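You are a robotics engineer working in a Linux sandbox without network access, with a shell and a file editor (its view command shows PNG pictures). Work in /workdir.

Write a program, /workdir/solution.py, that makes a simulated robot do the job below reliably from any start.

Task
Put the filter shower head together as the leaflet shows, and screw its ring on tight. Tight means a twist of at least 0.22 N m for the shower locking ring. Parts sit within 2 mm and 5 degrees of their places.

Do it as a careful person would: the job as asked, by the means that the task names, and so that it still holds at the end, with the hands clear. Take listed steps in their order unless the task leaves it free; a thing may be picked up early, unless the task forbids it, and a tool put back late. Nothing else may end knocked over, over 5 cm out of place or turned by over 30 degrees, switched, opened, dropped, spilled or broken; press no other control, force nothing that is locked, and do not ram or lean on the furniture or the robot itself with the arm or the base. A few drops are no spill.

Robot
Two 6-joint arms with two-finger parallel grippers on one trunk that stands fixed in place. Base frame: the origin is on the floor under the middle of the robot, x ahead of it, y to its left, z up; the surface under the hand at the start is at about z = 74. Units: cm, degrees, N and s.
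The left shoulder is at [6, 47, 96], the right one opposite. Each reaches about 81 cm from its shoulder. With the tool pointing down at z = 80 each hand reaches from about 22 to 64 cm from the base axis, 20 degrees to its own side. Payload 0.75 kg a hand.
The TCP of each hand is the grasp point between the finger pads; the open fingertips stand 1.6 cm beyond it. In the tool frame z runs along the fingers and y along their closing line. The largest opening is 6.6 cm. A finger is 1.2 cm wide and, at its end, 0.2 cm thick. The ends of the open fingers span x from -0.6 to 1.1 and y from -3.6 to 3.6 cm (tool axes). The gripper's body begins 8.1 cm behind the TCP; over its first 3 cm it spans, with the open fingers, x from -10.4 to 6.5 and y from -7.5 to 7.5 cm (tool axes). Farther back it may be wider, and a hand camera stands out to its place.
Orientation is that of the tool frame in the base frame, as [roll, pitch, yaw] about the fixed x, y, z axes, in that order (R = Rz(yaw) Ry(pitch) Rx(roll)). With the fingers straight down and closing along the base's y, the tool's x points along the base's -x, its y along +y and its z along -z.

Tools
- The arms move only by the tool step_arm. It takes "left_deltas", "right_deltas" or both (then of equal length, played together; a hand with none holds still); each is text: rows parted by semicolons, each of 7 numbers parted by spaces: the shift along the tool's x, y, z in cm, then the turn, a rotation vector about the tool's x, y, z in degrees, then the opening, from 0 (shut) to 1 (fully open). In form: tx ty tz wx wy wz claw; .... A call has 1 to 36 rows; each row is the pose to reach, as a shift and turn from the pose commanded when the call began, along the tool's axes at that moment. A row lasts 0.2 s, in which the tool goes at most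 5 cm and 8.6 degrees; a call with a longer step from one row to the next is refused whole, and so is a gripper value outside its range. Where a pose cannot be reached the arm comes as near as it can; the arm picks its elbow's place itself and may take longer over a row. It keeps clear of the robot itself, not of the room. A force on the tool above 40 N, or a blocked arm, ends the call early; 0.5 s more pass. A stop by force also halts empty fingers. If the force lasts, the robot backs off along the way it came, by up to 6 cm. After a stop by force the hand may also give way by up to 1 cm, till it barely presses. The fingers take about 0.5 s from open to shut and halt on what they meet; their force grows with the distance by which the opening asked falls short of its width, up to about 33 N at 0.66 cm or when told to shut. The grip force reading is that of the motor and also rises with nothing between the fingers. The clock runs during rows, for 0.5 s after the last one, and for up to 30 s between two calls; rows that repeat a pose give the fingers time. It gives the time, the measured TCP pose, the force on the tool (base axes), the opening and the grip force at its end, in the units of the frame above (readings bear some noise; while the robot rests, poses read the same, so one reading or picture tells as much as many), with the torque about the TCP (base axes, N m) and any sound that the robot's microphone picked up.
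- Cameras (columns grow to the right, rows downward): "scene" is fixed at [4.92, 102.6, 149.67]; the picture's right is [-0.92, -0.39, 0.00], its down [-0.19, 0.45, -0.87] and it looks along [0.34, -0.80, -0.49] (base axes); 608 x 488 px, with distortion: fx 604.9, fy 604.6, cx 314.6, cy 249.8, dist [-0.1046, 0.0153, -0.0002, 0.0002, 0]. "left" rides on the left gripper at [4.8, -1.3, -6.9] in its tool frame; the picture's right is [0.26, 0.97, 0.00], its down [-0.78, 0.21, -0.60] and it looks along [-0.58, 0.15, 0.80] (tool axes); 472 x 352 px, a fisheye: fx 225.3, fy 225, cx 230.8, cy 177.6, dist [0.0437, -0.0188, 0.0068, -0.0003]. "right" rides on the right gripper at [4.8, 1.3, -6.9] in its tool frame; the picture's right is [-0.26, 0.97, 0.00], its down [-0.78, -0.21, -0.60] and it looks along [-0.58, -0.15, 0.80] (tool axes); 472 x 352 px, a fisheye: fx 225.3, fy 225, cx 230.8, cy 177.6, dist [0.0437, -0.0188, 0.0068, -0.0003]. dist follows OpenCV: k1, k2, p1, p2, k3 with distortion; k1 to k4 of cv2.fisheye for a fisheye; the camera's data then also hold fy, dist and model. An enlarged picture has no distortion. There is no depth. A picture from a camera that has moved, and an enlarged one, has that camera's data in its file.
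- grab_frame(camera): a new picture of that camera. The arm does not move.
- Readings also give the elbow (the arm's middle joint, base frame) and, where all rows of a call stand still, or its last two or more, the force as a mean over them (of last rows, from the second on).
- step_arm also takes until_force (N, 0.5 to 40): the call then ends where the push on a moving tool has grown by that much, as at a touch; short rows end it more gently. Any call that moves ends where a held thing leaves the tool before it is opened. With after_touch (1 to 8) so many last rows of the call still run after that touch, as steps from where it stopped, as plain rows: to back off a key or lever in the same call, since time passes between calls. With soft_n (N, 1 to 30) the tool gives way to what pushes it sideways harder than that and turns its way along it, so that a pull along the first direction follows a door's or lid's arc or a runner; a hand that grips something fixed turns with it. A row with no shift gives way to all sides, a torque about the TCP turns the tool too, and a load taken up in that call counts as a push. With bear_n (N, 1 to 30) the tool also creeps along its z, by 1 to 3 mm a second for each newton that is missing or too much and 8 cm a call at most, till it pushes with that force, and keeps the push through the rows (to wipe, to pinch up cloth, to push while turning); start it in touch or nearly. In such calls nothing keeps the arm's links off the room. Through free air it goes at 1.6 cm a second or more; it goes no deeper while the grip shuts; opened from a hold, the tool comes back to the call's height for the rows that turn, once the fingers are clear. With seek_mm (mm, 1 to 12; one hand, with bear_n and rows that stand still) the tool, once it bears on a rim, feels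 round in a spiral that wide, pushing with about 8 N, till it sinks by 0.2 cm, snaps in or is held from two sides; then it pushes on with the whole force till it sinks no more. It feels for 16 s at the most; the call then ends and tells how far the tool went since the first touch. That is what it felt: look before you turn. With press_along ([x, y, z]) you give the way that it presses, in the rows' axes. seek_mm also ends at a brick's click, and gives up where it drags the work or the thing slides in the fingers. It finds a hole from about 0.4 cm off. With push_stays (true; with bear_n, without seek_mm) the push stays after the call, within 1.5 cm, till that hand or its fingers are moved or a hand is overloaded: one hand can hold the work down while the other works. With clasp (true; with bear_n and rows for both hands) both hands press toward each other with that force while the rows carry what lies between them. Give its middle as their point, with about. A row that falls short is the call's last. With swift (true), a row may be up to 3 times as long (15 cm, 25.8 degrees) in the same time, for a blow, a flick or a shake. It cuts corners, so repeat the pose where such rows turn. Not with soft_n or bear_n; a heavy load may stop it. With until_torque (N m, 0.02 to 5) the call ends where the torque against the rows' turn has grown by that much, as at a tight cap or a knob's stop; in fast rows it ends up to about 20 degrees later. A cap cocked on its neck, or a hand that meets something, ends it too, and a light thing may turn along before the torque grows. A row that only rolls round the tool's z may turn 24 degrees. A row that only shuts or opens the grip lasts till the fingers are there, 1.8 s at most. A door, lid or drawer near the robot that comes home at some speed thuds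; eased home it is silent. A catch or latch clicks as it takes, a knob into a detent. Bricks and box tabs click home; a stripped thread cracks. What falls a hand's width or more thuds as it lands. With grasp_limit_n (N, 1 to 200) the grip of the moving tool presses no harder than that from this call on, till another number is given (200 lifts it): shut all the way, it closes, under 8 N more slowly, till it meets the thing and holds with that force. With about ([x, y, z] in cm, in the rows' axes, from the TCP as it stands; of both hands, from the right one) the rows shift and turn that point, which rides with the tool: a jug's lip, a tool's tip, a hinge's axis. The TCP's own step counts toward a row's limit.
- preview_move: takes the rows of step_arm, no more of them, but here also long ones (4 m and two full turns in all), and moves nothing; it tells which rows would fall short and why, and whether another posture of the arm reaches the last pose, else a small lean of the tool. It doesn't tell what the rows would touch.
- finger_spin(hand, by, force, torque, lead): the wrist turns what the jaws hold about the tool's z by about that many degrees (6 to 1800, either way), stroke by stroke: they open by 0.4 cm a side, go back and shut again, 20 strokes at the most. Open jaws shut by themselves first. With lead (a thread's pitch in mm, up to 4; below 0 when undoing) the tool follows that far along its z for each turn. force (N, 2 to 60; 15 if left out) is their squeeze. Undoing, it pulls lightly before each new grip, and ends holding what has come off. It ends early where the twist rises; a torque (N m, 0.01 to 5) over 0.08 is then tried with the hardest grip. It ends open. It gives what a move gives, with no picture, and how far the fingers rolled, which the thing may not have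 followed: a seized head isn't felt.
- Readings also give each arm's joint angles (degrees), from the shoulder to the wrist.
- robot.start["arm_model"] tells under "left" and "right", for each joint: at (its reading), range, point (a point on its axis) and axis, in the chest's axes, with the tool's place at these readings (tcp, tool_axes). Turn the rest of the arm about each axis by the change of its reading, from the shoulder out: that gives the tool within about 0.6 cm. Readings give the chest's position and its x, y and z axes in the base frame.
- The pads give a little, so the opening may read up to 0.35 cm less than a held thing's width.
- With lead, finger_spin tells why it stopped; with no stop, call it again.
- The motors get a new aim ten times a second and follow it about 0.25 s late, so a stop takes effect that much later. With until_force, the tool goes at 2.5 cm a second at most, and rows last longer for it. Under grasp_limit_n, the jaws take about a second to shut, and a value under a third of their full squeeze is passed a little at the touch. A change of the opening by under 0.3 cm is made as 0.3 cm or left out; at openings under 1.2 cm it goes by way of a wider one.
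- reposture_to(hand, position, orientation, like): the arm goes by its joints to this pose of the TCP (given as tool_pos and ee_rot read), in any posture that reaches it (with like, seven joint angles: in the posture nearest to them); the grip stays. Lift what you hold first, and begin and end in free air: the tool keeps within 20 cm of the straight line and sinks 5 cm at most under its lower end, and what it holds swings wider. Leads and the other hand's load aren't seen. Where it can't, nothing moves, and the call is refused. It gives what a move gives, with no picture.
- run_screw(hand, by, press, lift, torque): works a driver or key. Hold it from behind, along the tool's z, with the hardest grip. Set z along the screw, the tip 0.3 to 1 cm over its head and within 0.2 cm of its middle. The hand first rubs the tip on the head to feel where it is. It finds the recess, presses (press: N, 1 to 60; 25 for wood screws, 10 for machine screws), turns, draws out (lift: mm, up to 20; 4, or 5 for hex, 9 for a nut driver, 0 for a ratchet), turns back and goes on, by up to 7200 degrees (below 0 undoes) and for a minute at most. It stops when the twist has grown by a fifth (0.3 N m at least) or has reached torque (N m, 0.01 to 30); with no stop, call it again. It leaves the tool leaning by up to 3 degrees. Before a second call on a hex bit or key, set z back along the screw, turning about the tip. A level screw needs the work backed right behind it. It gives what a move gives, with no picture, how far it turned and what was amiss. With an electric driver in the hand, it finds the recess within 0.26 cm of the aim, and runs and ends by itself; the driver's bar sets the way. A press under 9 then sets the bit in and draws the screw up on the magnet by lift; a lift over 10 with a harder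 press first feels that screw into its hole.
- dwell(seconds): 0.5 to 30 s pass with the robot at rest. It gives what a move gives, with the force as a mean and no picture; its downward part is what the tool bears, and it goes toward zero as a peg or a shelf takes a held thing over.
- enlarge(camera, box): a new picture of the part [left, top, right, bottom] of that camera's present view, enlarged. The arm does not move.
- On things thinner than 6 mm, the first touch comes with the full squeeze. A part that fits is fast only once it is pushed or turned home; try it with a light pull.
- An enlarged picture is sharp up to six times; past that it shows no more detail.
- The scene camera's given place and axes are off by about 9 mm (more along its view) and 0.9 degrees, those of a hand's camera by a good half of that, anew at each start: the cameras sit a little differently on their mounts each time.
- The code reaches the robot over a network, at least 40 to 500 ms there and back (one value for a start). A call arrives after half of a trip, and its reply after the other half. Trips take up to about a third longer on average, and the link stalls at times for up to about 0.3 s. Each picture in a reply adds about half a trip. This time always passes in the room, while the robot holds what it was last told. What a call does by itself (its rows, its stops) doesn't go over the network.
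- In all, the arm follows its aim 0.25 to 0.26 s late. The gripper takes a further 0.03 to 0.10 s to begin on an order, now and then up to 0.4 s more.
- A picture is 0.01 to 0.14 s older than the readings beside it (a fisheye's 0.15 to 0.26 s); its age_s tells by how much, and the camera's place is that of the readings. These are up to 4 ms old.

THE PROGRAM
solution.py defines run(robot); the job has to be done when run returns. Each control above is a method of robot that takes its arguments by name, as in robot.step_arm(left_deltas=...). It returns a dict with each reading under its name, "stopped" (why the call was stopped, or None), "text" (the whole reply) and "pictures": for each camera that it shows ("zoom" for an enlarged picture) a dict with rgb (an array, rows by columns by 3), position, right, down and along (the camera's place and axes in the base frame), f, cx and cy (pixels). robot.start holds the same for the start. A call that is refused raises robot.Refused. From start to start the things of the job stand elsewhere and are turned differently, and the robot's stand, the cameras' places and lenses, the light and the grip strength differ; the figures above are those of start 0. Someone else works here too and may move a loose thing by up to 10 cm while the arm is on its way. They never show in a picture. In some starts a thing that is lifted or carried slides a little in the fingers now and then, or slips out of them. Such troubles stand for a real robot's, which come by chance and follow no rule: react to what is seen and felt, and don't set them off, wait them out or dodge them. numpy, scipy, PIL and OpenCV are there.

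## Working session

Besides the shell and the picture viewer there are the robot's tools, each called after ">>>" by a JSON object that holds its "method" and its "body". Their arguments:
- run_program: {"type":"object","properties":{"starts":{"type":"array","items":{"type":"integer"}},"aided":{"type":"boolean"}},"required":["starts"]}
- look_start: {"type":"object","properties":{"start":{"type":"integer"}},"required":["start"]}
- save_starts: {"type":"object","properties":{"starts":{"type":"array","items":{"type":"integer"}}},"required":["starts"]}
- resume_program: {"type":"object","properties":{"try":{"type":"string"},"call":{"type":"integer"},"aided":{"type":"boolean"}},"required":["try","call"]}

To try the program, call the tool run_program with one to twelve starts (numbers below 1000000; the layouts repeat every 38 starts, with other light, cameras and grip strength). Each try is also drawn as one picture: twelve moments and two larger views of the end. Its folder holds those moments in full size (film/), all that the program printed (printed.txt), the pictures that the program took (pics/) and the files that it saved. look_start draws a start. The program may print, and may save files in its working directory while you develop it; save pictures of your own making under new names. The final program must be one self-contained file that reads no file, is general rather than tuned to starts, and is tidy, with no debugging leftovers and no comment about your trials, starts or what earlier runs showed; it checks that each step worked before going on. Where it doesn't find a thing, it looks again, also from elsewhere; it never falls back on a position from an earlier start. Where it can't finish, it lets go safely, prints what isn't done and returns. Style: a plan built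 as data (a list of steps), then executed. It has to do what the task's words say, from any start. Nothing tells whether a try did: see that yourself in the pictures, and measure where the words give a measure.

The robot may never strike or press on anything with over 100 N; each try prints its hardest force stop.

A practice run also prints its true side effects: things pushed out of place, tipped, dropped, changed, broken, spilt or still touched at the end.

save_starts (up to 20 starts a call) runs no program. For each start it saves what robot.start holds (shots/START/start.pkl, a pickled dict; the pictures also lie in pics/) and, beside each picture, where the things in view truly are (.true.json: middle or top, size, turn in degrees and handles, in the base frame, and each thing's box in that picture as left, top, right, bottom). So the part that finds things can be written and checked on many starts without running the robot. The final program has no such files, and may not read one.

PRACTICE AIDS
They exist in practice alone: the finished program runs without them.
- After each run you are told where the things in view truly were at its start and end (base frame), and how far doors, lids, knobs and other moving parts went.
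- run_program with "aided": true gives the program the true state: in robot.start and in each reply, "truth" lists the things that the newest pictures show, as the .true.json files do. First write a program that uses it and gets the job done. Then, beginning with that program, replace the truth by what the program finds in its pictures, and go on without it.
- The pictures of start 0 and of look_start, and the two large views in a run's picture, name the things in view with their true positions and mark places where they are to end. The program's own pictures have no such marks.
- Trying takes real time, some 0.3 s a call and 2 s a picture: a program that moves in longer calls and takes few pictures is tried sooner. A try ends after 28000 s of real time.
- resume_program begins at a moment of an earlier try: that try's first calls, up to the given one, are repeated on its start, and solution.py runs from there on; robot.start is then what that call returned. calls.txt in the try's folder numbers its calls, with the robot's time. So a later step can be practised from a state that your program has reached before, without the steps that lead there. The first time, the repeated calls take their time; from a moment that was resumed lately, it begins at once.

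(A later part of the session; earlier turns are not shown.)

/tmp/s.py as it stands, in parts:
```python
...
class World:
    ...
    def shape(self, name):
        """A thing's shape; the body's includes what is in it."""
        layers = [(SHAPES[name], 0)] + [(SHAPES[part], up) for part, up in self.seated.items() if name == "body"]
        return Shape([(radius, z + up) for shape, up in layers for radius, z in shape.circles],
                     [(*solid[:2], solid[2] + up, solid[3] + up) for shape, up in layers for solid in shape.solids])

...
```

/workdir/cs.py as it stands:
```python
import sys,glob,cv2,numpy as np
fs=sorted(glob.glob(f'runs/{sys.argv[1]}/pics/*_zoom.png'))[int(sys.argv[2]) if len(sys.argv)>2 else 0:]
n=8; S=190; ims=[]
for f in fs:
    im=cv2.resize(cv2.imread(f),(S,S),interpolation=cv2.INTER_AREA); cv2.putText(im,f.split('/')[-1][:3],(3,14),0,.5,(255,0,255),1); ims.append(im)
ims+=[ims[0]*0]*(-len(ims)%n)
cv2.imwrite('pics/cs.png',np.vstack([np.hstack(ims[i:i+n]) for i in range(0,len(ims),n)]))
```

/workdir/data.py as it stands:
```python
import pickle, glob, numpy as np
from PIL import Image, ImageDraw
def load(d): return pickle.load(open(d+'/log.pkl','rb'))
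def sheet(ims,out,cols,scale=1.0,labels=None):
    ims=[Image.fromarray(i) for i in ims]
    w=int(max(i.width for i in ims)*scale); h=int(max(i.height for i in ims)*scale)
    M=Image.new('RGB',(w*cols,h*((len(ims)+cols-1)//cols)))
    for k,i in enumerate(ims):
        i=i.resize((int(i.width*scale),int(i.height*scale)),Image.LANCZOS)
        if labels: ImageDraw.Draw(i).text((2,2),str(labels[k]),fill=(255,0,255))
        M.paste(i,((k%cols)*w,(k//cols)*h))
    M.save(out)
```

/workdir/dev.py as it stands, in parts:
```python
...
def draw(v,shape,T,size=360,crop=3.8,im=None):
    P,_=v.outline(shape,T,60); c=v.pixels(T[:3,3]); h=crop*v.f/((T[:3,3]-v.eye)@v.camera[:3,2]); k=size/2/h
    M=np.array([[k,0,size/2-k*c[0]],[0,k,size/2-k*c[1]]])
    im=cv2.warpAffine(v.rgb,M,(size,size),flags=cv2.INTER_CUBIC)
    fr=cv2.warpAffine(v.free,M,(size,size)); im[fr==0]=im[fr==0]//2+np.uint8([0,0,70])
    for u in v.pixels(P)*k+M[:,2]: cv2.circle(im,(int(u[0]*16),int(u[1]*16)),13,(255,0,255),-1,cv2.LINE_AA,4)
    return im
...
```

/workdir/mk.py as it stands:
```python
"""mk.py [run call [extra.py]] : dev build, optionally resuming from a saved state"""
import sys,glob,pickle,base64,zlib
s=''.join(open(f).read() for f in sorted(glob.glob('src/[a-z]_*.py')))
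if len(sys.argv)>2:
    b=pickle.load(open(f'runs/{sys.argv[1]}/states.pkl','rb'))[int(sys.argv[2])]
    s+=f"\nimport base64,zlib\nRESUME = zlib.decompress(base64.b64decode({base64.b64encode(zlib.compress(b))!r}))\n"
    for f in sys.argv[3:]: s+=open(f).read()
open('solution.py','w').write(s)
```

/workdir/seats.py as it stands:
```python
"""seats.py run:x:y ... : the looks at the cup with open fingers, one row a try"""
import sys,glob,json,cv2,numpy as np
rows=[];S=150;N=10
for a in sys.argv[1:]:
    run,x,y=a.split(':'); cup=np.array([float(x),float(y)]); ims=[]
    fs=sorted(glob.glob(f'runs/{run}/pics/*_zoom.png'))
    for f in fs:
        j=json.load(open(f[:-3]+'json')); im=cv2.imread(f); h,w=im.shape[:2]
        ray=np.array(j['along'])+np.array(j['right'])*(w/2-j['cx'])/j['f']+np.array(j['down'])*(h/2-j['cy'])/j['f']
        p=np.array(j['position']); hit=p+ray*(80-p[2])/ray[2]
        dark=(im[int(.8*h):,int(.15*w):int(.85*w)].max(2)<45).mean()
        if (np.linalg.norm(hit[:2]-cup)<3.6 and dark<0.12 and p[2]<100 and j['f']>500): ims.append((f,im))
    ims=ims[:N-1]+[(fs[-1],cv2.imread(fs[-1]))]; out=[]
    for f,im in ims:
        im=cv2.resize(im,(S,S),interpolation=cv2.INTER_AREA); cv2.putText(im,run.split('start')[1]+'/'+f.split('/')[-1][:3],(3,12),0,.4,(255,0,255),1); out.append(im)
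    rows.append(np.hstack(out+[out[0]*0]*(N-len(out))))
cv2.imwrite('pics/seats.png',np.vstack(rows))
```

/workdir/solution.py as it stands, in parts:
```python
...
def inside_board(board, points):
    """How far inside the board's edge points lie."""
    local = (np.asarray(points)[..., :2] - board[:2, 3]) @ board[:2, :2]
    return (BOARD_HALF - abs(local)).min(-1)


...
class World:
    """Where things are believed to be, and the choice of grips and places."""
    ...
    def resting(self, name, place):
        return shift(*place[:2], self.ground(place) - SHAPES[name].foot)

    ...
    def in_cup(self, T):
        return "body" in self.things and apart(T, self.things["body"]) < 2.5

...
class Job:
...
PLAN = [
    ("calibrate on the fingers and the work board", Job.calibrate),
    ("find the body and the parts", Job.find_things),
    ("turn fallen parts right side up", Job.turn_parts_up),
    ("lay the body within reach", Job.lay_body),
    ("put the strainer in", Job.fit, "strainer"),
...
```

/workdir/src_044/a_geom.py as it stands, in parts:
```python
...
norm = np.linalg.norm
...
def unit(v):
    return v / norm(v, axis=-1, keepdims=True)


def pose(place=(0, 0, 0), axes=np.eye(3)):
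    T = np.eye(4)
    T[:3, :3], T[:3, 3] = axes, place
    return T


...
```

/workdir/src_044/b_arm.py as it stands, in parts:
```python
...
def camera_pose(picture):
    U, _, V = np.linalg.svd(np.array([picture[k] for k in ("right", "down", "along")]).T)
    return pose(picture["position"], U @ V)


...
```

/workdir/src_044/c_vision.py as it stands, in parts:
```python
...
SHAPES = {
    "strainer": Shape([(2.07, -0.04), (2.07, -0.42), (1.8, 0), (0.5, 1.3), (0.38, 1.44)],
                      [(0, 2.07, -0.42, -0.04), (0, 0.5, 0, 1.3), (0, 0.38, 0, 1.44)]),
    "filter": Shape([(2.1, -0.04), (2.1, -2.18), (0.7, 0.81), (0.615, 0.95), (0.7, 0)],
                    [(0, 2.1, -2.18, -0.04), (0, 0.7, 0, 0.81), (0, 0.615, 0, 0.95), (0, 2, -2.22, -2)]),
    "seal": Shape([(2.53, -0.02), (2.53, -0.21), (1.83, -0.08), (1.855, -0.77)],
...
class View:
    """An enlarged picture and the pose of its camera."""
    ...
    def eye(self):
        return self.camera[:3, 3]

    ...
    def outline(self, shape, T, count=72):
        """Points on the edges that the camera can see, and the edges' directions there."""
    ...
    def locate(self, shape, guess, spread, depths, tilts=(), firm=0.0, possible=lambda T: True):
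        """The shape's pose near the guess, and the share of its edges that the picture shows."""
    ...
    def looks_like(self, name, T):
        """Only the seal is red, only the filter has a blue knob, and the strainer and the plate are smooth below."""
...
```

View /workdir/pics/seats.png

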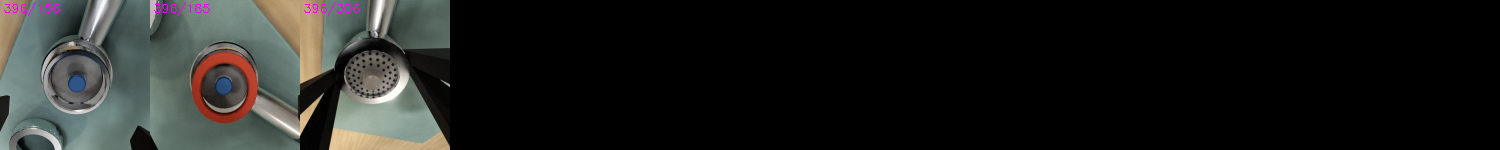

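>>> {"method": "run_program", "body": {"starts": [400,402,403,404,405,406,407,408,409,411,412,413]}}

```text
start 400: the program ran to its end; ended at 402 s after 227 calls; force stops 0; side effects: none; picture: runs/047_start400/film.png
truly, at the start (base frame, cm): hand shower body middle [38.8, 15.0, 77.5], turned -67.0 degrees; mesh strainer middle [31.6, -9.3, 76.1], turned -137.0 degrees; bead filter middle [52.3, 26.0, 76.8], turned 11.0 degrees; shower seal middle [52.2, -5.2, 75.6], turned 122.0 degrees; spray plate middle [39.6, -16.8, 74.9], turned 34.0 degrees; shower locking ring middle [34.1, 0.7, 76.2], turned -92.0 degrees; green work board middle [40.8, 8.0, 74.6], turned -92.0 degrees; shower head leaflet middle [69.2, 12.3, 87.3], turned -90.0 degrees
truly, at the end (base frame, cm): hand shower body middle [41.3, 2.3, 77.5], turned -89.0 degrees; mesh strainer middle [41.5, -5.3, 76.7], turned -152.0 degrees; bead filter middle [41.5, -5.3, 77.9], turned -38.0 degrees; shower seal middle [41.5, -5.3, 79.7], turned 120.0 degrees; spray plate middle [41.5, -5.3, 80.6], turned 34.0 degrees; shower locking ring middle [41.5, -5.3, 79.7], turned -129.0 degrees; green work board middle [40.8, 8.0, 74.6], turned -92.0 degrees; boat funnel middle [39.5, 68.5, 76.2], turned -90.0 degrees

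start 402: the program ran to its end; ended at 465 s after 274 calls; force stops 0; side effects: none; picture: runs/047_start402/film.png
truly, at the start (base frame, cm): hand shower body middle [35.5, 8.2, 77.5], turned -93.0 degrees; mesh strainer middle [51.8, 0.6, 76.1], turned 48.0 degrees; bead filter middle [52.9, 15.8, 76.8], turned 74.0 degrees; shower seal middle [27.6, -13.0, 75.6], turned -12.0 degrees; spray plate middle [53.2, -19.3, 76.1], turned -140.0 degrees; shower locking ring middle [34.8, -8.8, 76.2], turned -92.0 degrees; green work board middle [41.5, -1.5, 74.6], turned -92.0 degrees; shower head leaflet middle [70.6, -3.8, 87.3], turned -93.0 degrees
truly, at the end (base frame, cm): hand shower body middle [35.7, 8.0, 77.5], turned -91.0 degrees; mesh strainer middle [35.6, 0.4, 76.7], turned 41.0 degrees; bead filter middle [35.5, 0.4, 77.9], turned 42.0 degrees; shower seal middle [35.5, 0.4, 79.7], turned -23.0 degrees; spray plate middle [35.5, 0.4, 80.6], turned -124.0 degrees; shower locking ring middle [35.6, 0.4, 79.7], turned -80.0 degrees; boat funnel middle [39.5, 58.5, 76.2], turned -90.0 degrees; boat funnel middle [39.5, 64.0, 76.2], turned -90.0 degrees; funnel crown middle [31.5, 66.1, 74.6], turned -90.0 degrees; upper deck middle [48.5, 65.0, 75.0], turned -90.0 degrees; funnel crown middle [31.5, 72.3, 74.6], turned -90.0 degrees; green work board middle [41.6, -1.5, 74.6], turned -92.0 degrees; wheelhouse middle [39.5, 71.5, 75.2], turned -80.0 degrees
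Could not put the spray plate on: the plate is not where it was
Could not put the spray plate on: the plate is not where it was
Could not put the locking ring on: the ring is not where it was

start 403: the program ran to its end; ended at 396 s after 235 calls; force stops 0; side effects: none; picture: runs/047_start403/film.png
truly, at the start (base frame, cm): hand shower body middle [37.4, 11.7, 77.5], turned -61.0 degrees; mesh strainer middle [52.5, -19.0, 74.9], turned -57.0 degrees; bead filter middle [43.9, -9.7, 76.8], turned 145.0 degrees; shower seal middle [51.4, -2.7, 75.6], turned 87.0 degrees; spray plate middle [36.3, -12.8, 76.1], turned -31.0 degrees; shower locking ring middle [34.1, -3.0, 76.2], turned -86.0 degrees; green work board middle [40.1, 4.9, 74.6], turned -86.0 degrees; shower head leaflet middle [70.3, 10.7, 87.3], turned -83.0 degrees
truly, at the end (base frame, cm): hand shower body middle [31.2, 12.0, 77.5], turned -99.0 degrees; mesh strainer middle [30.0, 4.5, 76.7], turned -38.0 degrees; bead filter middle [30.0, 4.5, 77.9], turned 166.0 degrees; spray plate middle [30.0, 4.4, 80.6], turned -17.0 degrees; shower locking ring middle [30.0, 4.4, 79.7], turned -89.0 degrees; boat funnel middle [39.5, 68.5, 76.2], turned -90.0 degrees; green work board middle [40.1, 4.9, 74.6], turned -86.0 degrees
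Could not lay the body within reach: the body is not where it was

start 404: the program ran to its end; ended at 442 s after 235 calls; force stops 0; side effects: none; picture: runs/047_start404/film.png
truly, at the start (base frame, cm): hand shower body middle [42.3, 11.0, 77.5], turned -61.0 degrees; mesh strainer middle [34.3, -14.4, 76.1], turned 81.0 degrees; bead filter middle [53.7, 10.0, 76.8], turned -31.0 degrees; shower seal middle [54.6, 20.2, 75.6], turned -37.0 degrees; spray plate middle [58.3, -14.4, 76.1], turned -152.0 degrees; shower locking ring middle [39.0, -3.6, 76.2], turned -86.0 degrees; green work board middle [45.0, 4.3, 74.6], turned -86.0 degrees
truly, at the end (base frame, cm): hand shower body middle [35.3, 5.7, 77.5], turned -82.0 degrees; mesh strainer middle [36.5, -1.8, 76.7], turned 86.0 degrees; bead filter middle [36.5, -1.9, 77.9], turned -52.0 degrees; shower seal middle [36.5, -1.8, 79.7], turned -45.0 degrees; spray plate middle [36.5, -1.9, 80.6], turned -132.0 degrees; shower locking ring middle [36.4, -1.8, 79.7], turned -98.0 degrees; boat funnel middle [44.5, 68.5, 76.2], turned -90.0 degrees; green work board middle [45.0, 4.3, 74.6], turned -86.0 degrees

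start 405: the program ran to its end; ended at 430 s after 256 calls; force stops 0; side effects: none; picture: runs/047_start405/film.png
truly, at the start (base frame, cm): hand shower body middle [38.9, 7.9, 77.5], turned -67.0 degrees; mesh strainer middle [28.3, -20.2, 76.1], turned -60.0 degrees; bead filter middle [52.6, 11.4, 76.8], turned -119.0 degrees; shower seal middle [52.8, -4.4, 75.6], turned 121.0 degrees; spray plate middle [53.1, -17.5, 76.1], turned 28.0 degrees; shower locking ring middle [34.2, -6.3, 76.2], turned -92.0 degrees; green work board middle [40.9, 1.0, 74.6], turned -92.0 degrees; shower head leaflet middle [69.8, 3.1, 87.3], turned -89.0 degrees
truly, at the end (base frame, cm): hand shower body middle [31.9, 8.3, 77.5], turned -88.0 degrees; mesh strainer middle [32.1, 0.7, 76.7], turned -44.0 degrees; bead filter middle [32.0, 0.8, 77.9], turned -148.0 degrees; spray plate middle [32.0, 0.7, 80.6], turned 54.0 degrees; shower locking ring middle [32.1, 0.7, 79.7], turned -96.0 degrees; boat funnel middle [39.5, 63.5, 76.2], turned -90.0 degrees; boat funnel middle [39.5, 69.0, 76.2], turned -90.0 degrees; funnel crown middle [31.5, 71.1, 74.6], turned -90.0 degrees; green work board middle [40.9, 1.0, 74.6], turned -92.0 degrees
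Could not put the spray plate on: the fingers missed the plate
Could not put the spray plate on: the plate is not where it was

start 406: the program ran to its end; ended at 532 s after 259 calls; force stops 0; side effects: none; picture: runs/047_start406/film.png
truly, at the start (base frame, cm): hand shower body middle [44.5, 10.1, 77.5], turned 98.0 degrees; mesh strainer middle [47.9, -23.7, 74.9], turned 8.0 degrees; bead filter middle [53.0, -1.1, 76.8], turned 46.0 degrees; shower seal middle [31.0, 3.3, 75.3], turned -31.0 degrees; spray plate middle [54.6, -14.5, 76.1], turned -111.0 degrees; shower locking ring middle [39.0, -5.5, 76.2], turned -90.0 degrees; green work board middle [45.5, 2.0, 74.6], turned -90.0 degrees; shower head leaflet middle [74.9, 3.0, 87.3], turned -93.0 degrees
truly, at the end (base frame, cm): hand shower body middle [40.2, 5.5, 77.5], turned -109.0 degrees; mesh strainer middle [37.6, -1.7, 76.7], turned 35.0 degrees; shower seal middle [37.7, -1.6, 79.7], turned 70.0 degrees; spray plate middle [37.7, -1.6, 80.6], turned -129.0 degrees; shower locking ring middle [37.6, -1.7, 79.7], turned -82.0 degrees; boat funnel middle [44.5, 63.5, 76.2], turned -90.0 degrees; funnel crown middle [36.5, 71.1, 74.6], turned -90.0 degrees; boat funnel middle [44.5, 69.0, 76.2], turned -90.0 degrees

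start 407: the program ran to its end; ended at 420 s after 232 calls; force stops 0; side effects: none; picture: runs/047_start407/film.png
truly, at the start (base frame, cm): hand shower body middle [44.9, 5.4, 77.5], turned -67.0 degrees; mesh strainer middle [47.6, -13.1, 76.1], turned 12.0 degrees; bead filter middle [58.5, 2.1, 76.8], turned 179.0 degrees; shower seal middle [58.1, -14.5, 75.6], turned -103.0 degrees; spray plate middle [49.7, -21.7, 76.1], turned -125.0 degrees; shower locking ring middle [40.1, -8.8, 76.2], turned -92.0 degrees; green work board middle [46.9, -1.5, 74.6], turned -92.0 degrees
truly, at the end (base frame, cm): hand shower body middle [37.5, 6.1, 77.5], turned -90.0 degrees; mesh strainer middle [37.6, -1.5, 76.7], turned 25.0 degrees; bead filter middle [37.6, -1.5, 77.9], turned 161.0 degrees; spray plate middle [37.5, -1.5, 80.6], turned -98.0 degrees; shower locking ring middle [37.5, -1.5, 79.7], turned -116.0 degrees; boat funnel middle [44.5, 63.5, 76.2], turned -90.0 degrees; boat funnel middle [44.5, 69.0, 76.2], turned -90.0 degrees; funnel crown middle [36.5, 71.1, 74.6], turned -90.0 degrees
Could not put the locking ring on: the ring has caught on the way down

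start 408: the program ran to its end; ended at 472 s after 247 calls; force stops 0; side effects: none; picture: runs/047_start408/film.png
truly, at the start (base frame, cm): hand shower body middle [40.5, 20.9, 77.5], turned -65.0 degrees; mesh strainer middle [43.0, -1.8, 76.1], turned -10.0 degrees; bead filter middle [51.8, 5.0, 76.8], turned 35.0 degrees; shower seal middle [33.1, -5.7, 75.6], turned -84.0 degrees; spray plate middle [44.6, -8.9, 75.7], turned -3.0 degrees; shower locking ring middle [36.2, 6.5, 76.2], turned -90.0 degrees; green work board middle [42.7, 14.0, 74.6], turned -90.0 degrees; shower head leaflet middle [70.2, 17.3, 87.3], turned -85.0 degrees
truly, at the end (base frame, cm): hand shower body middle [34.4, 9.2, 77.5], turned -89.0 degrees; mesh strainer middle [34.5, 1.6, 76.7], turned 0.0 degrees; bead filter middle [34.5, 1.6, 77.9], turned 24.0 degrees; shower seal middle [34.5, 1.6, 79.7], turned -86.0 degrees; spray plate middle [34.5, 1.6, 80.6], turned 55.0 degrees; shower locking ring middle [34.4, 1.6, 79.7], turned -125.0 degrees; green work board middle [42.7, 14.0, 74.6], turned -90.0 degrees

start 409: the program ran to its end; ended at 431 s after 224 calls; force stops 0; side effects: none; picture: runs/047_start409/film.png
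truly, at the start (base frame, cm): hand shower body middle [42.0, 6.9, 77.5], turned -60.0 degrees; mesh strainer middle [30.8, -16.6, 75.7], turned -56.0 degrees; bead filter middle [52.9, 15.0, 76.8], turned -64.0 degrees; shower seal middle [57.8, -10.4, 75.6], turned -45.0 degrees; spray plate middle [43.3, -18.5, 76.1], turned -73.0 degrees; shower locking ring middle [38.9, -7.8, 76.2], turned -85.0 degrees; green work board middle [44.7, 0.2, 74.6], turned -85.0 degrees
truly, at the end (base frame, cm): hand shower body middle [35.5, 7.5, 77.5], turned -82.0 degrees; mesh strainer middle [36.6, -0.1, 76.7], turned -62.0 degrees; bead filter middle [36.6, -0.1, 77.9], turned -81.0 degrees; spray plate middle [36.6, 0.0, 80.6], turned -61.0 degrees; shower locking ring middle [36.6, 0.0, 79.7], turned -114.0 degrees; boat funnel middle [44.5, 63.5, 76.2], turned -90.0 degrees; boat funnel middle [44.5, 69.0, 76.2], turned -90.0 degrees; funnel crown middle [36.5, 71.1, 74.6], turned -90.0 degrees

start 411: the program ran to its end; ended at 398 s after 225 calls; force stops 0; side effects: none; picture: runs/047_start411/film.png
truly, at the start (base frame, cm): hand shower body middle [40.6, 8.7, 77.5], turned -65.0 degrees; mesh strainer middle [29.9, -5.7, 76.1], turned -179.0 degrees; bead filter middle [47.2, -13.7, 76.8], turned -91.0 degrees; shower seal middle [54.1, -24.7, 74.4], turned -173.0 degrees; spray plate middle [53.0, 3.9, 76.1], turned -149.0 degrees; shower locking ring middle [39.3, -8.2, 76.2], turned -41.0 degrees; green work board middle [42.9, 1.8, 74.6], turned -90.0 degrees; shower head leaflet middle [75.3, 2.7, 87.3], turned -80.0 degrees
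truly, at the end (base frame, cm): hand shower body middle [33.7, 6.9, 77.5], turned -81.0 degrees; mesh strainer middle [34.9, -0.6, 76.7], turned 175.0 degrees; bead filter middle [34.9, -0.5, 77.9], turned -83.0 degrees; shower seal middle [34.9, -0.6, 79.7], turned -149.0 degrees; spray plate middle [34.9, -0.5, 80.6], turned -170.0 degrees; shower locking ring middle [34.9, -0.6, 79.7], turned -40.0 degrees; boat funnel middle [44.5, 63.5, 76.2], turned -90.0 degrees; boat funnel middle [44.5, 69.0, 76.2], turned -90.0 degrees; funnel crown middle [36.5, 71.1, 74.6], turned -90.0 degrees; green work board middle [42.9, 1.8, 74.6], turned -90.0 degrees

start 412: the program ran to its end; ended at 403 s after 234 calls; force stops 0; side effects: none; picture: runs/047_start412/film.png
truly, at the start (base frame, cm): hand shower body middle [38.0, 10.2, 77.5], turned 25.0 degrees; mesh strainer middle [43.7, -20.5, 75.7], turned -79.0 degrees; bead filter middle [56.4, 9.2, 76.8], turned 32.0 degrees; shower seal middle [57.8, -5.0, 75.6], turned -72.0 degrees; spray plate middle [50.9, -19.3, 75.8], turned 175.0 degrees; shower locking ring middle [39.9, -4.9, 76.2], turned -85.0 degrees; green work board middle [45.8, 3.1, 74.6], turned -85.0 degrees
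truly, at the end (base frame, cm): hand shower body middle [36.1, 4.4, 77.5], turned -80.0 degrees; mesh strainer middle [37.5, -3.1, 76.7], turned -5.0 degrees; bead filter middle [37.4, -3.1, 77.9], turned 11.0 degrees; spray plate middle [37.4, -3.1, 80.6], turned -116.0 degrees; shower locking ring middle [37.5, -3.0, 79.7], turned -77.0 degrees; boat funnel middle [44.5, 63.5, 76.2], turned -90.0 degrees; green work board middle [45.8, 3.1, 74.6], turned -85.0 degrees; boat funnel middle [44.5, 69.0, 76.2], turned -90.0 degrees; funnel crown middle [36.5, 71.1, 74.6], turned -90.0 degrees

start 413: the program ran to its end; ended at 537 s after 277 calls; force stops 0; side effects: none; picture: runs/047_start413/film.png
truly, at the start (base frame, cm): hand shower body middle [43.7, 22.0, 77.5], turned -64.0 degrees; mesh strainer middle [33.1, 3.1, 76.1], turned 89.0 degrees; bead filter middle [57.0, 26.7, 76.8], turned 84.0 degrees; shower seal middle [57.5, 8.2, 75.6], turned 13.0 degrees; spray plate middle [53.6, -7.2, 75.9], turned -55.0 degrees; shower locking ring middle [45.5, 4.8, 76.2], turned 94.0 degrees; green work board middle [46.0, 15.1, 74.6], turned -89.0 degrees; shower head leaflet middle [75.6, 7.2, 87.3], turned -83.0 degrees
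truly, at the end (base frame, cm): hand shower body middle [36.8, 4.5, 77.5], turned -78.0 degrees; mesh strainer middle [38.5, -2.9, 76.7], turned 84.0 degrees; bead filter middle [38.5, -2.9, 77.9], turned 49.0 degrees; spray plate middle [38.5, -2.9, 80.6], turned -5.0 degrees; shower locking ring middle [38.5, -2.9, 79.7], turned 81.0 degrees; green work board middle [46.0, 15.1, 74.6], turned -89.0 degrees
Could not lay the body within reach: the strainer is not where it was
```

```bash
cd /workdir && sed -i "s/j\['f'\]>540/j['f']>500/" seats.py && python3 seats.py 046_start396:37.3:-2.2 047_start403:30:4.5 047_start405:32:0.7 047_start406:37.6:-1.7 047_start407:37.6:-1.5 047_start409:36.6:0 047_start412:37.4:-3.1 047_start413:38.5:-2.9; python3 cs.py 047_start402 28; cp pics/cs.png pics/cs_402.png; python3 cs.py 047_start405 32; cp pics/cs.png pics/cs_405.png
```

```text
(no output)
```

View /workdir/pics/seats.png

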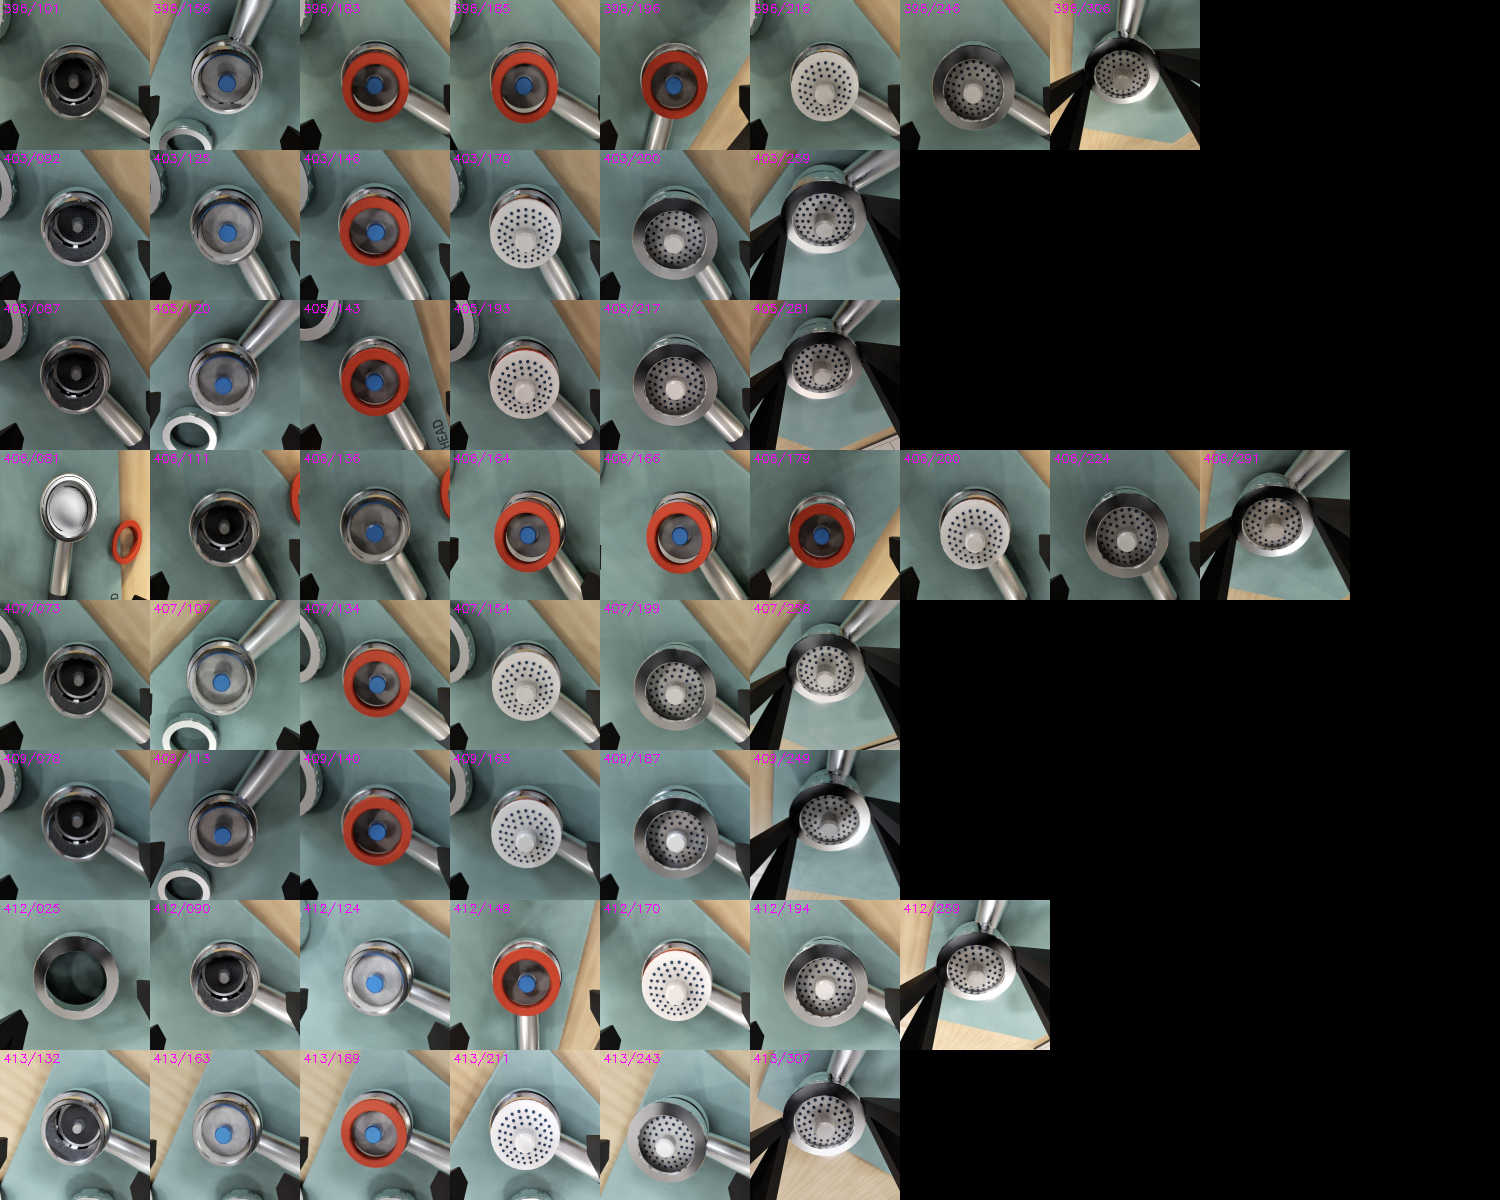

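View /workdir/pics/cs_402.png

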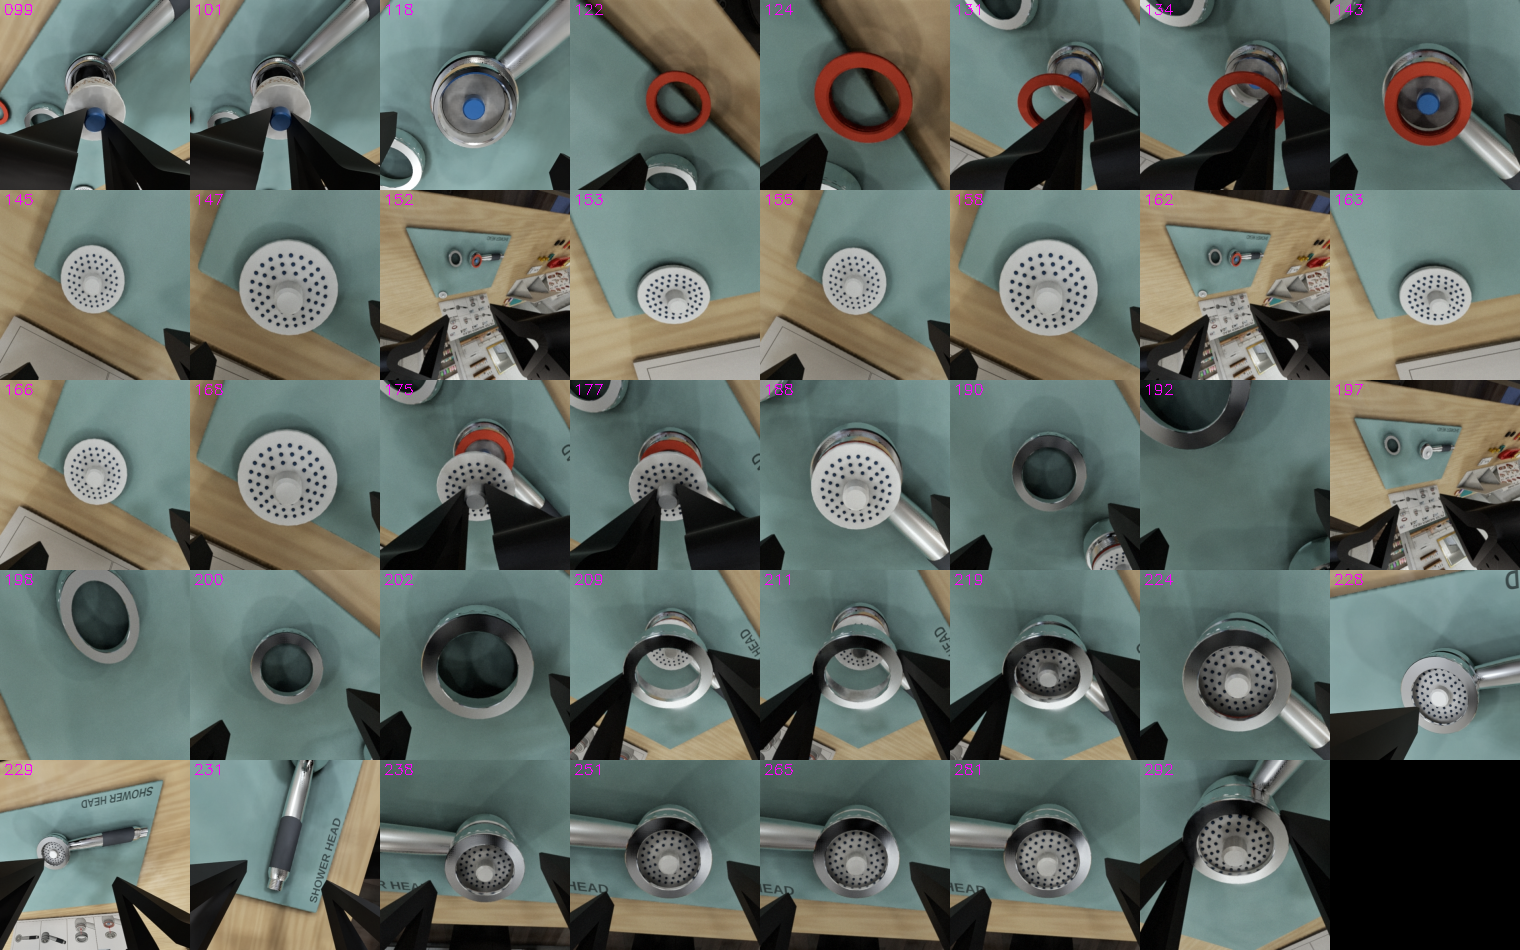

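View /workdir/pics/cs_405.png

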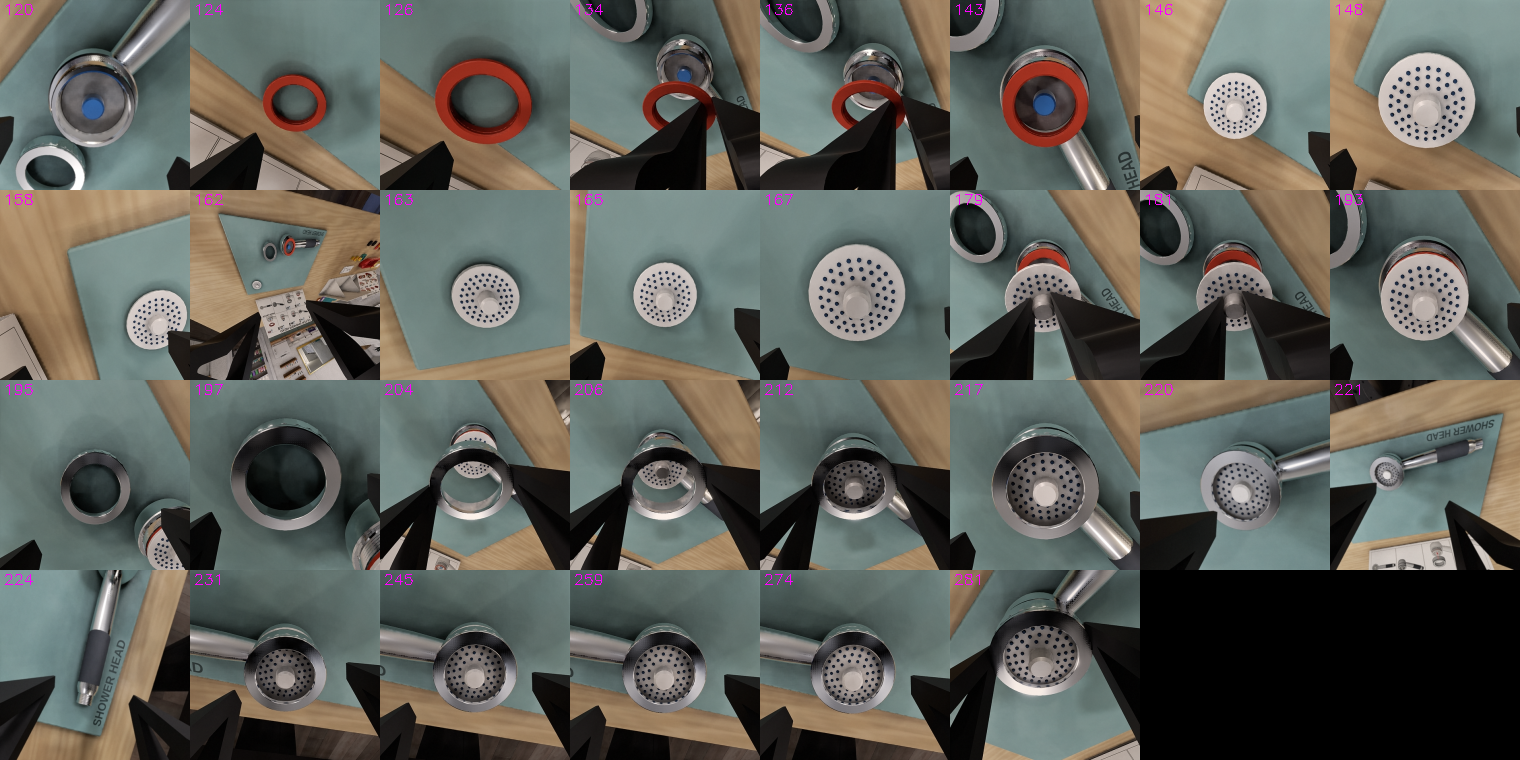

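```bash
cd /workdir && cat > t59.py <<'E'
from dev import *
import json,sys
from PIL import Image
def pic(run,k):
    j=json.load(open(f'runs/{run}/pics/{k:03d}_zoom.png'[:-3]+'json')); j['rgb']=np.array(Image.open(f'runs/{run}/pics/{k:03d}_zoom.png').convert('RGB')); return j
ims=[];lab=[]
for k in (145,147,153,155,158,163,166,168):
    p=pic('047_start402',k); v=View(p,camera_pose(p)); ray=unit(v.camera[:3,:3]@np.r_[(np.array(p['rgb'].shape[1::-1])/2-v.middle)/v.f,1])
    g=pose(v.eye+ray*(75.9-v.eye[2])/ray[2])
    T,s=v.locate(SHAPES['plate'],g,2,range(-3,4),(15,30),0)
    row=[]
    for d in np.arange(-1.5,1.6,.25):
        r=unit(T[:3,3]-v.eye); U,q=v.locate(SHAPES['plate'],pose(T[:3,3]+d*r),1,range(-1,2),(15,30),0); row.append('%.2f'%q+('' if v.looks_like('plate',U) else 'x'))
    print(k,'%.2f'%s,T[:3,3],np.degrees(T[:2,2]),'dist %.1f'%norm(T[:3,3]-v.eye),'f',v.f,v.looks_like('plate',T),len(v.outline(SHAPES['plate'],T)[0]),' '.join(row))
    ims+=[draw(v,SHAPES['plate'],T)]; lab+=['%d %.2f'%(k,s)]
sheet(ims,'pics/m.png',4,1,lab)
E
python3 t59.py
```

```text
145 0.63 [ 53.97 -18.65  75.61] [-0.97 -2.45] dist 18.5 f 524.0 True 186 0.63 0.63 0.63 0.63 0.63 0.63 0.63 0.63 0.63 0.63 0.63 0.63 0.63
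147 0.60 [ 53.94 -18.86  75.66] [-1.2  -2.55] dist 13.7 f 636.9 True 189 0.60 0.60 0.60 0.60 0.60 0.60 0.60 0.60 0.60 0.60 0.60 0.60 0.60
153 0.54 [ 53.32 -17.74  75.52] [-0.74 -2.23] dist 50.6 f 1480.2 True 198 0.55 0.55 0.55 0.55 0.55 0.55 0.55 0.55 0.55 0.55 0.55 0.54 0.54
155 0.63 [ 53.91 -18.67  75.58] [-0.97 -2.49] dist 17.9 f 515.6 True 188 0.63 0.63 0.63 0.63 0.63 0.63 0.63 0.63 0.63 0.63 0.63 0.63 0.63
158 0.60 [ 53.92 -18.83  75.65] [-1.11 -2.53] dist 13.8 f 636.0 True 188 0.61 0.61 0.60 0.60 0.61 0.61 0.60 0.60 0.61 0.61 0.60 0.60 0.61
163 0.56 [ 53.32 -17.75  75.58] [-0.77 -2.17] dist 50.8 f 1462.2 True 198 0.56 0.56 0.56 0.56 0.56 0.56 0.56 0.56 0.56 0.56 0.56 0.56 0.55
166 0.64 [ 53.92 -18.7   75.57] [-0.95 -2.46] dist 17.7 f 504.6 True 188 0.64 0.64 0.64 0.64 0.64 0.64 0.64 0.64 0.64 0.64 0.64 0.64 0.64
168 0.59 [ 53.89 -18.88  75.66] [-1.11 -2.55] dist 14.0 f 657.7 True 189 0.59 0.59 0.59 0.59 0.59 0.59 0.59 0.59 0.59 0.59 0.59 0.59 0.59
```

```bash
cd /workdir && cp solution.py final_047.py && rm -rf src_047 && cp -r src src_047 && cat > xs14.py <<'E'

_can = World.can_lie
_seen = []
def _can_lie(w, name, T):
    r = _can(w, name, T)
    if not r and name == 'plate' and 'seal' in w.seated and not w.in_cup(T):
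        _seen.append((round(float(T[2, 3] - w.resting(name, T[:3, 3])[2, 3]), 2), round(float(inside_board(w.board, T[:3, 3])), 1)))
    return r
World.can_lie = _can_lie
_inspect = Job.inspect
def _insp(job, arm, name, spread):
    _seen.clear()
    try: return _inspect(job, arm, name, spread)
    finally:
        if name == 'plate': job.robot.say('REJECTED', _seen[-8:])
Job.inspect = _insp
PLAN[:] = PLAN[:8] + PLAN[-1:]
E
python3 mk.py && cat xs14.py >> solution.py && python3 -c "import solution"
```

```text
(no output)
```

>>> {"method": "run_program", "body": {"starts": [402], "aided": true}}

```text
start 402: the program ran to its end; ended at 293 s after 194 calls; force stops 0; side effects: none; picture: runs/048_start402/film.png
truly, at the start (base frame, cm): hand shower body middle [35.5, 8.2, 77.5], turned -93.0 degrees; mesh strainer middle [51.8, 0.6, 76.1], turned 48.0 degrees; bead filter middle [52.9, 15.8, 76.8], turned 74.0 degrees; shower seal middle [27.6, -13.0, 75.6], turned -12.0 degrees; spray plate middle [53.2, -19.3, 76.1], turned -140.0 degrees; shower locking ring middle [34.8, -8.8, 76.2], turned -92.0 degrees; green work board middle [41.5, -1.5, 74.6], turned -92.0 degrees; shower head leaflet middle [70.6, -3.8, 87.3], turned -93.0 degrees
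truly, at the end (base frame, cm): hand shower body middle [35.5, 8.5, 77.5], turned -93.0 degrees; mesh strainer middle [35.1, 0.9, 76.7], turned 43.0 degrees; bead filter middle [35.2, 0.9, 77.9], turned 41.0 degrees; shower seal middle [35.1, 0.9, 79.7], turned -8.0 degrees; spray plate middle [53.2, -19.3, 76.1], turned -140.0 degrees; shower locking ring middle [34.8, -8.8, 76.2], turned -92.0 degrees; boat funnel middle [39.5, 58.5, 76.2], turned -90.0 degrees; boat funnel middle [39.5, 64.0, 76.2], turned -90.0 degrees; funnel crown middle [31.5, 66.1, 74.6], turned -90.0 degrees; upper deck middle [48.5, 65.0, 75.0], turned -90.0 degrees; funnel crown middle [31.5, 72.3, 74.6], turned -90.0 degrees; wheelhouse middle [39.5, 71.5, 75.2], turned -80.0 degrees; green work board middle [41.5, -1.5, 74.6], turned -92.0 degrees
Could not put the spray plate on: the plate is not where it was
Could not put the spray plate on: the plate is not where it was
Could not put the spray plate on: the plate is not where it was
Could not put the spray plate on: the plate is not where it was
Could not put the spray plate on: the plate is not where it was
Could not put the spray plate on: the plate is not where it was
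Could not put the spray plate on: the plate is not where it was
Could not put the spray plate on: the plate is not where it was
Not done: the plate is not in place; the ring is not in place; the ring is not tight
```

```bash
cd /workdir && cp final_047.py solution.py; d=$(ls -d runs/*_start402 | tail -1); echo $d; grep "calib\|mount\|board\|FOUND\|TROUBLE\|REJECTED\|choose plate" $d/trace.txt | cut -c1-200; grep -A14 "choose plate" $d/trace.txt | grep "fit " | head -12 | cut -c1-170
```

```text
runs/048_start402
  1    1.8 mount right True [ 5.39  1.75 -7.21]
  3    4.2 mount left True [ 4.42 -1.54 -6.5 ]
  5    7.1    board 0.83 [40.79  0.15 73.85] [ 2.8 -0.7]
  5    7.1    calib left [ 0.   -0.29 -0.19  1.45 -1.53  0.61] [42.75 -0.5  75.24] [ 0.3 -0.1]
  7    9.7    board 0.79 [40.85  0.43 76.36] [ 0.7 -2.8]
  7    9.7    calib right [-0.    0.36  0.32 -1.59  0.96 -0.9 ] [41.33 -1.53 75.18] [ 0.  -0.2]
  7    9.7    calib left [-0.74 -0.45  0.07  1.34 -1.74  0.86] [42.06 -1.02 75.22] [ 0.2 -0.1]
  7    9.7    calib right [-0.22  1.61 -0.75 -1.67  0.65 -0.89] [42.   -1.06 75.18] [-0.1 -0.2]
  7    9.7 DONE calibrate on the fingers and the work board from call 0
 27   35.8    calib left [-0.78  0.02 -0.43  1.39 -1.51  0.67] [52.36  0.47 75.74] [-0.2  0. ]
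 42   59.6    calib left [-0.64  0.07 -0.37  1.22 -1.69  0.97] [43.13  5.48 75.76] [ 0.1 -0.2]
 71  101.1    calib left [-0.65 -0.   -0.18  1.26 -1.9   0.94] [53.61 15.77 77.49] [ 0.5 -0.2]
103  154.1    calib right [ 0.31  1.69 -0.82 -2.3   0.81  0.15] [ 27.48 -12.8   75.22] [ 0.2 -0.3]
126  185.6 choose plate right (45, 0)
128  189.6 REJECTED [(-2.86, 2.4), (-1.79, 2.2), (-1.79, 2.3), (-1.86, 2.5), (2.77, -0.1), (-1.39, 2.2), (-1.24, 2.2), (-1.41, 2.2)]
128  189.6 choose plate right (45, 0)
130  192.3 TROUBLE the plate is not where it was
130  192.3 REJECTED [(-1.41, 2.5), (-2.47, 2.6), (-2.5, 2.6), (-1.3, 2.6), (-1.38, 2.6), (-1.4, 2.7), (-1.34, 2.6), (-1.35, 2.5)]
135  198.9 choose plate right (45, 0)
137  203.8 TROUBLE the plate is not where it was
137  203.8 REJECTED [(-1.7, 2.3), (-1.71, 2.4), (-1.21, 2.2), (-1.35, 2.2), (-1.21, 2.2), (-1.21, 2.2), (-1.21, 2.2), (-1.43, 2.2)]
142  210.1 choose plate right (45, 0)
144  214.8 TROUBLE the plate is not where it was
144  214.8 REJECTED [(-1.88, 2.5), (-2.84, 2.2), (-1.21, 2.2), (-1.22, 2.2), (-1.41, 2.2), (-1.22, 2.2), (-1.43, 2.2), (-1.21, 2.2)]
149  221.1 choose plate right (30, 0)
151  225.9 REJECTED [(-1.53, 2.2), (-1.57, 2.4), (-2.62, 2.2), (-2.67, 2.4), (-2.48, 1.9), (-1.64, 2.4), (-1.58, 2.4), (2.7, 0.4)]
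151  225.9 choose plate right (45, 0)
153  228.8 TROUBLE the plate is not where it was
153  228.8 REJECTED [(-1.43, 2.6), (-2.4, 2.5), (-1.37, 2.5), (-1.31, 2.6), (-2.49, 2.6), (-1.39, 2.7), (-1.34, 2.5), (-1.26, 2.3)]
158  235.2 choose plate right (45, 0)
160  239.9 REJECTED [(-2.8, 2.5), (-1.7, 2.3), (-1.77, 2.5), (-1.78, 2.4), (-2.54, 1.7), (2.74, 0.0), (-1.21, 2.2), (-1.39, 2.2)]
160  239.9 choose plate right (45, 0)
162  242.5 TROUBLE the plate is not where it was
162  242.5 REJECTED [(-1.28, 2.5), (-2.35, 2.4), (-2.37, 2.5), (-1.39, 2.6), (-1.27, 2.3), (-1.33, 2.6), (-1.31, 2.5), (-1.3, 2.4)]
167  248.9 choose plate right (45, 0)
169  253.9 REJECTED [(-2.85, 2.5), (-2.82, 2.3), (-1.73, 2.2), (-1.83, 2.5), (-1.75, 2.4), (-1.32, 2.2), (-1.39, 2.2), (-1.22, 2.2)]
169  253.9 choose plate right (45, 0)
171  256.4 TROUBLE the plate is not where it was
171  256.4 REJECTED [(-2.34, 2.4), (-2.37, 2.5), (-1.26, 2.6), (-1.29, 2.4), (-1.38, 2.6), (-1.3, 2.5), (-1.38, 2.7), (-1.3, 2.5)]
176  262.9 choose plate right (30, 0)
178  267.7 REJECTED [(-1.71, 2.5), (-1.71, 2.5), (-2.55, 1.9), (2.64, 0.2), (-1.2, 2.2), (-1.2, 2.2), (-1.2, 2.2), (-1.22, 2.2)]
178  267.7 choose plate right (45, 0)
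180  270.6 TROUBLE the plate is not where it was
180  270.6 REJECTED [(-1.41, 2.6), (-1.29, 2.5), (-2.38, 2.5), (-1.38, 2.6), (-2.45, 2.6), (-1.41, 2.6), (-1.32, 2.4), (-1.31, 2.5)]
185  277.1 choose plate right (30, 0)
187  281.9 REJECTED [(-2.71, 2.5), (-2.66, 2.3), (-2.5, 1.9), (-1.68, 2.5), (-2.5, 1.9), (-1.62, 2.4), (2.71, 0.3), (-1.21, 2.2)]
187  281.9 choose plate right (45, 0)
189  284.8 TROUBLE the plate is not where it was
189  284.8 REJECTED [(-2.35, 2.5), (-1.26, 2.5), (-2.34, 2.3), (-1.38, 2.6), (-1.26, 2.3), (-1.29, 2.5), (-1.37, 2.6), (-1.33, 2.5)]
128  189.6    fit plate 0.64 [ 53.24 -19.57  74.71] [-0.7 -0.3] moved [-0.78 -0.94 -0.89]
130  192.3    fit plate 0.24 [ 52.72 -19.56  75.42] [-0.4  7.5] moved [-0.53  0.01  0.71]
135  198.9    fit plate 0.56 [ 53.91 -18.75  75.63] [-1.8 -0.2] moved [ 0.19  0.   -0.27]
137  203.8    fit plate 0.18 [ 52.69 -19.62  75.98] [0.2 0.9] moved [-1.21 -0.88  0.35]
142  210.1    fit plate 0.54 [ 53.91 -18.74  75.59] [-1.9 -0.2] moved [ 0.2   0.01 -0.31]
144  214.8    fit plate 0.24 [ 52.89 -19.53  75.65] [1.7 2.4] moved [-1.02 -0.79  0.06]
149  221.1    fit plate 0.55 [ 53.87 -18.75  75.76] [-2.  -0.3] moved [ 0.16 -0.   -0.14]
151  225.9    fit plate 0.63 [ 53.27 -19.55  74.71] [-1.1 -0.1] moved [-0.6  -0.81 -1.05]
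153  228.8    fit plate 0.24 [ 53.   -19.66  75.55] [  1.5 -11.1] moved [-0.27 -0.1   0.84]
158  235.2    fit plate 0.55 [ 53.94 -18.74  75.63] [-1.9 -0.2] moved [ 0.23  0.01 -0.27]
160  239.9    fit plate 0.64 [ 53.22 -19.58  74.7 ] [-0.8 -0.1] moved [-0.72 -0.84 -0.92]
162  242.5    fit plate 0.26 [ 53.   -19.63  75.44] [-6.6  9.2] moved [-0.21 -0.05  0.74]
```

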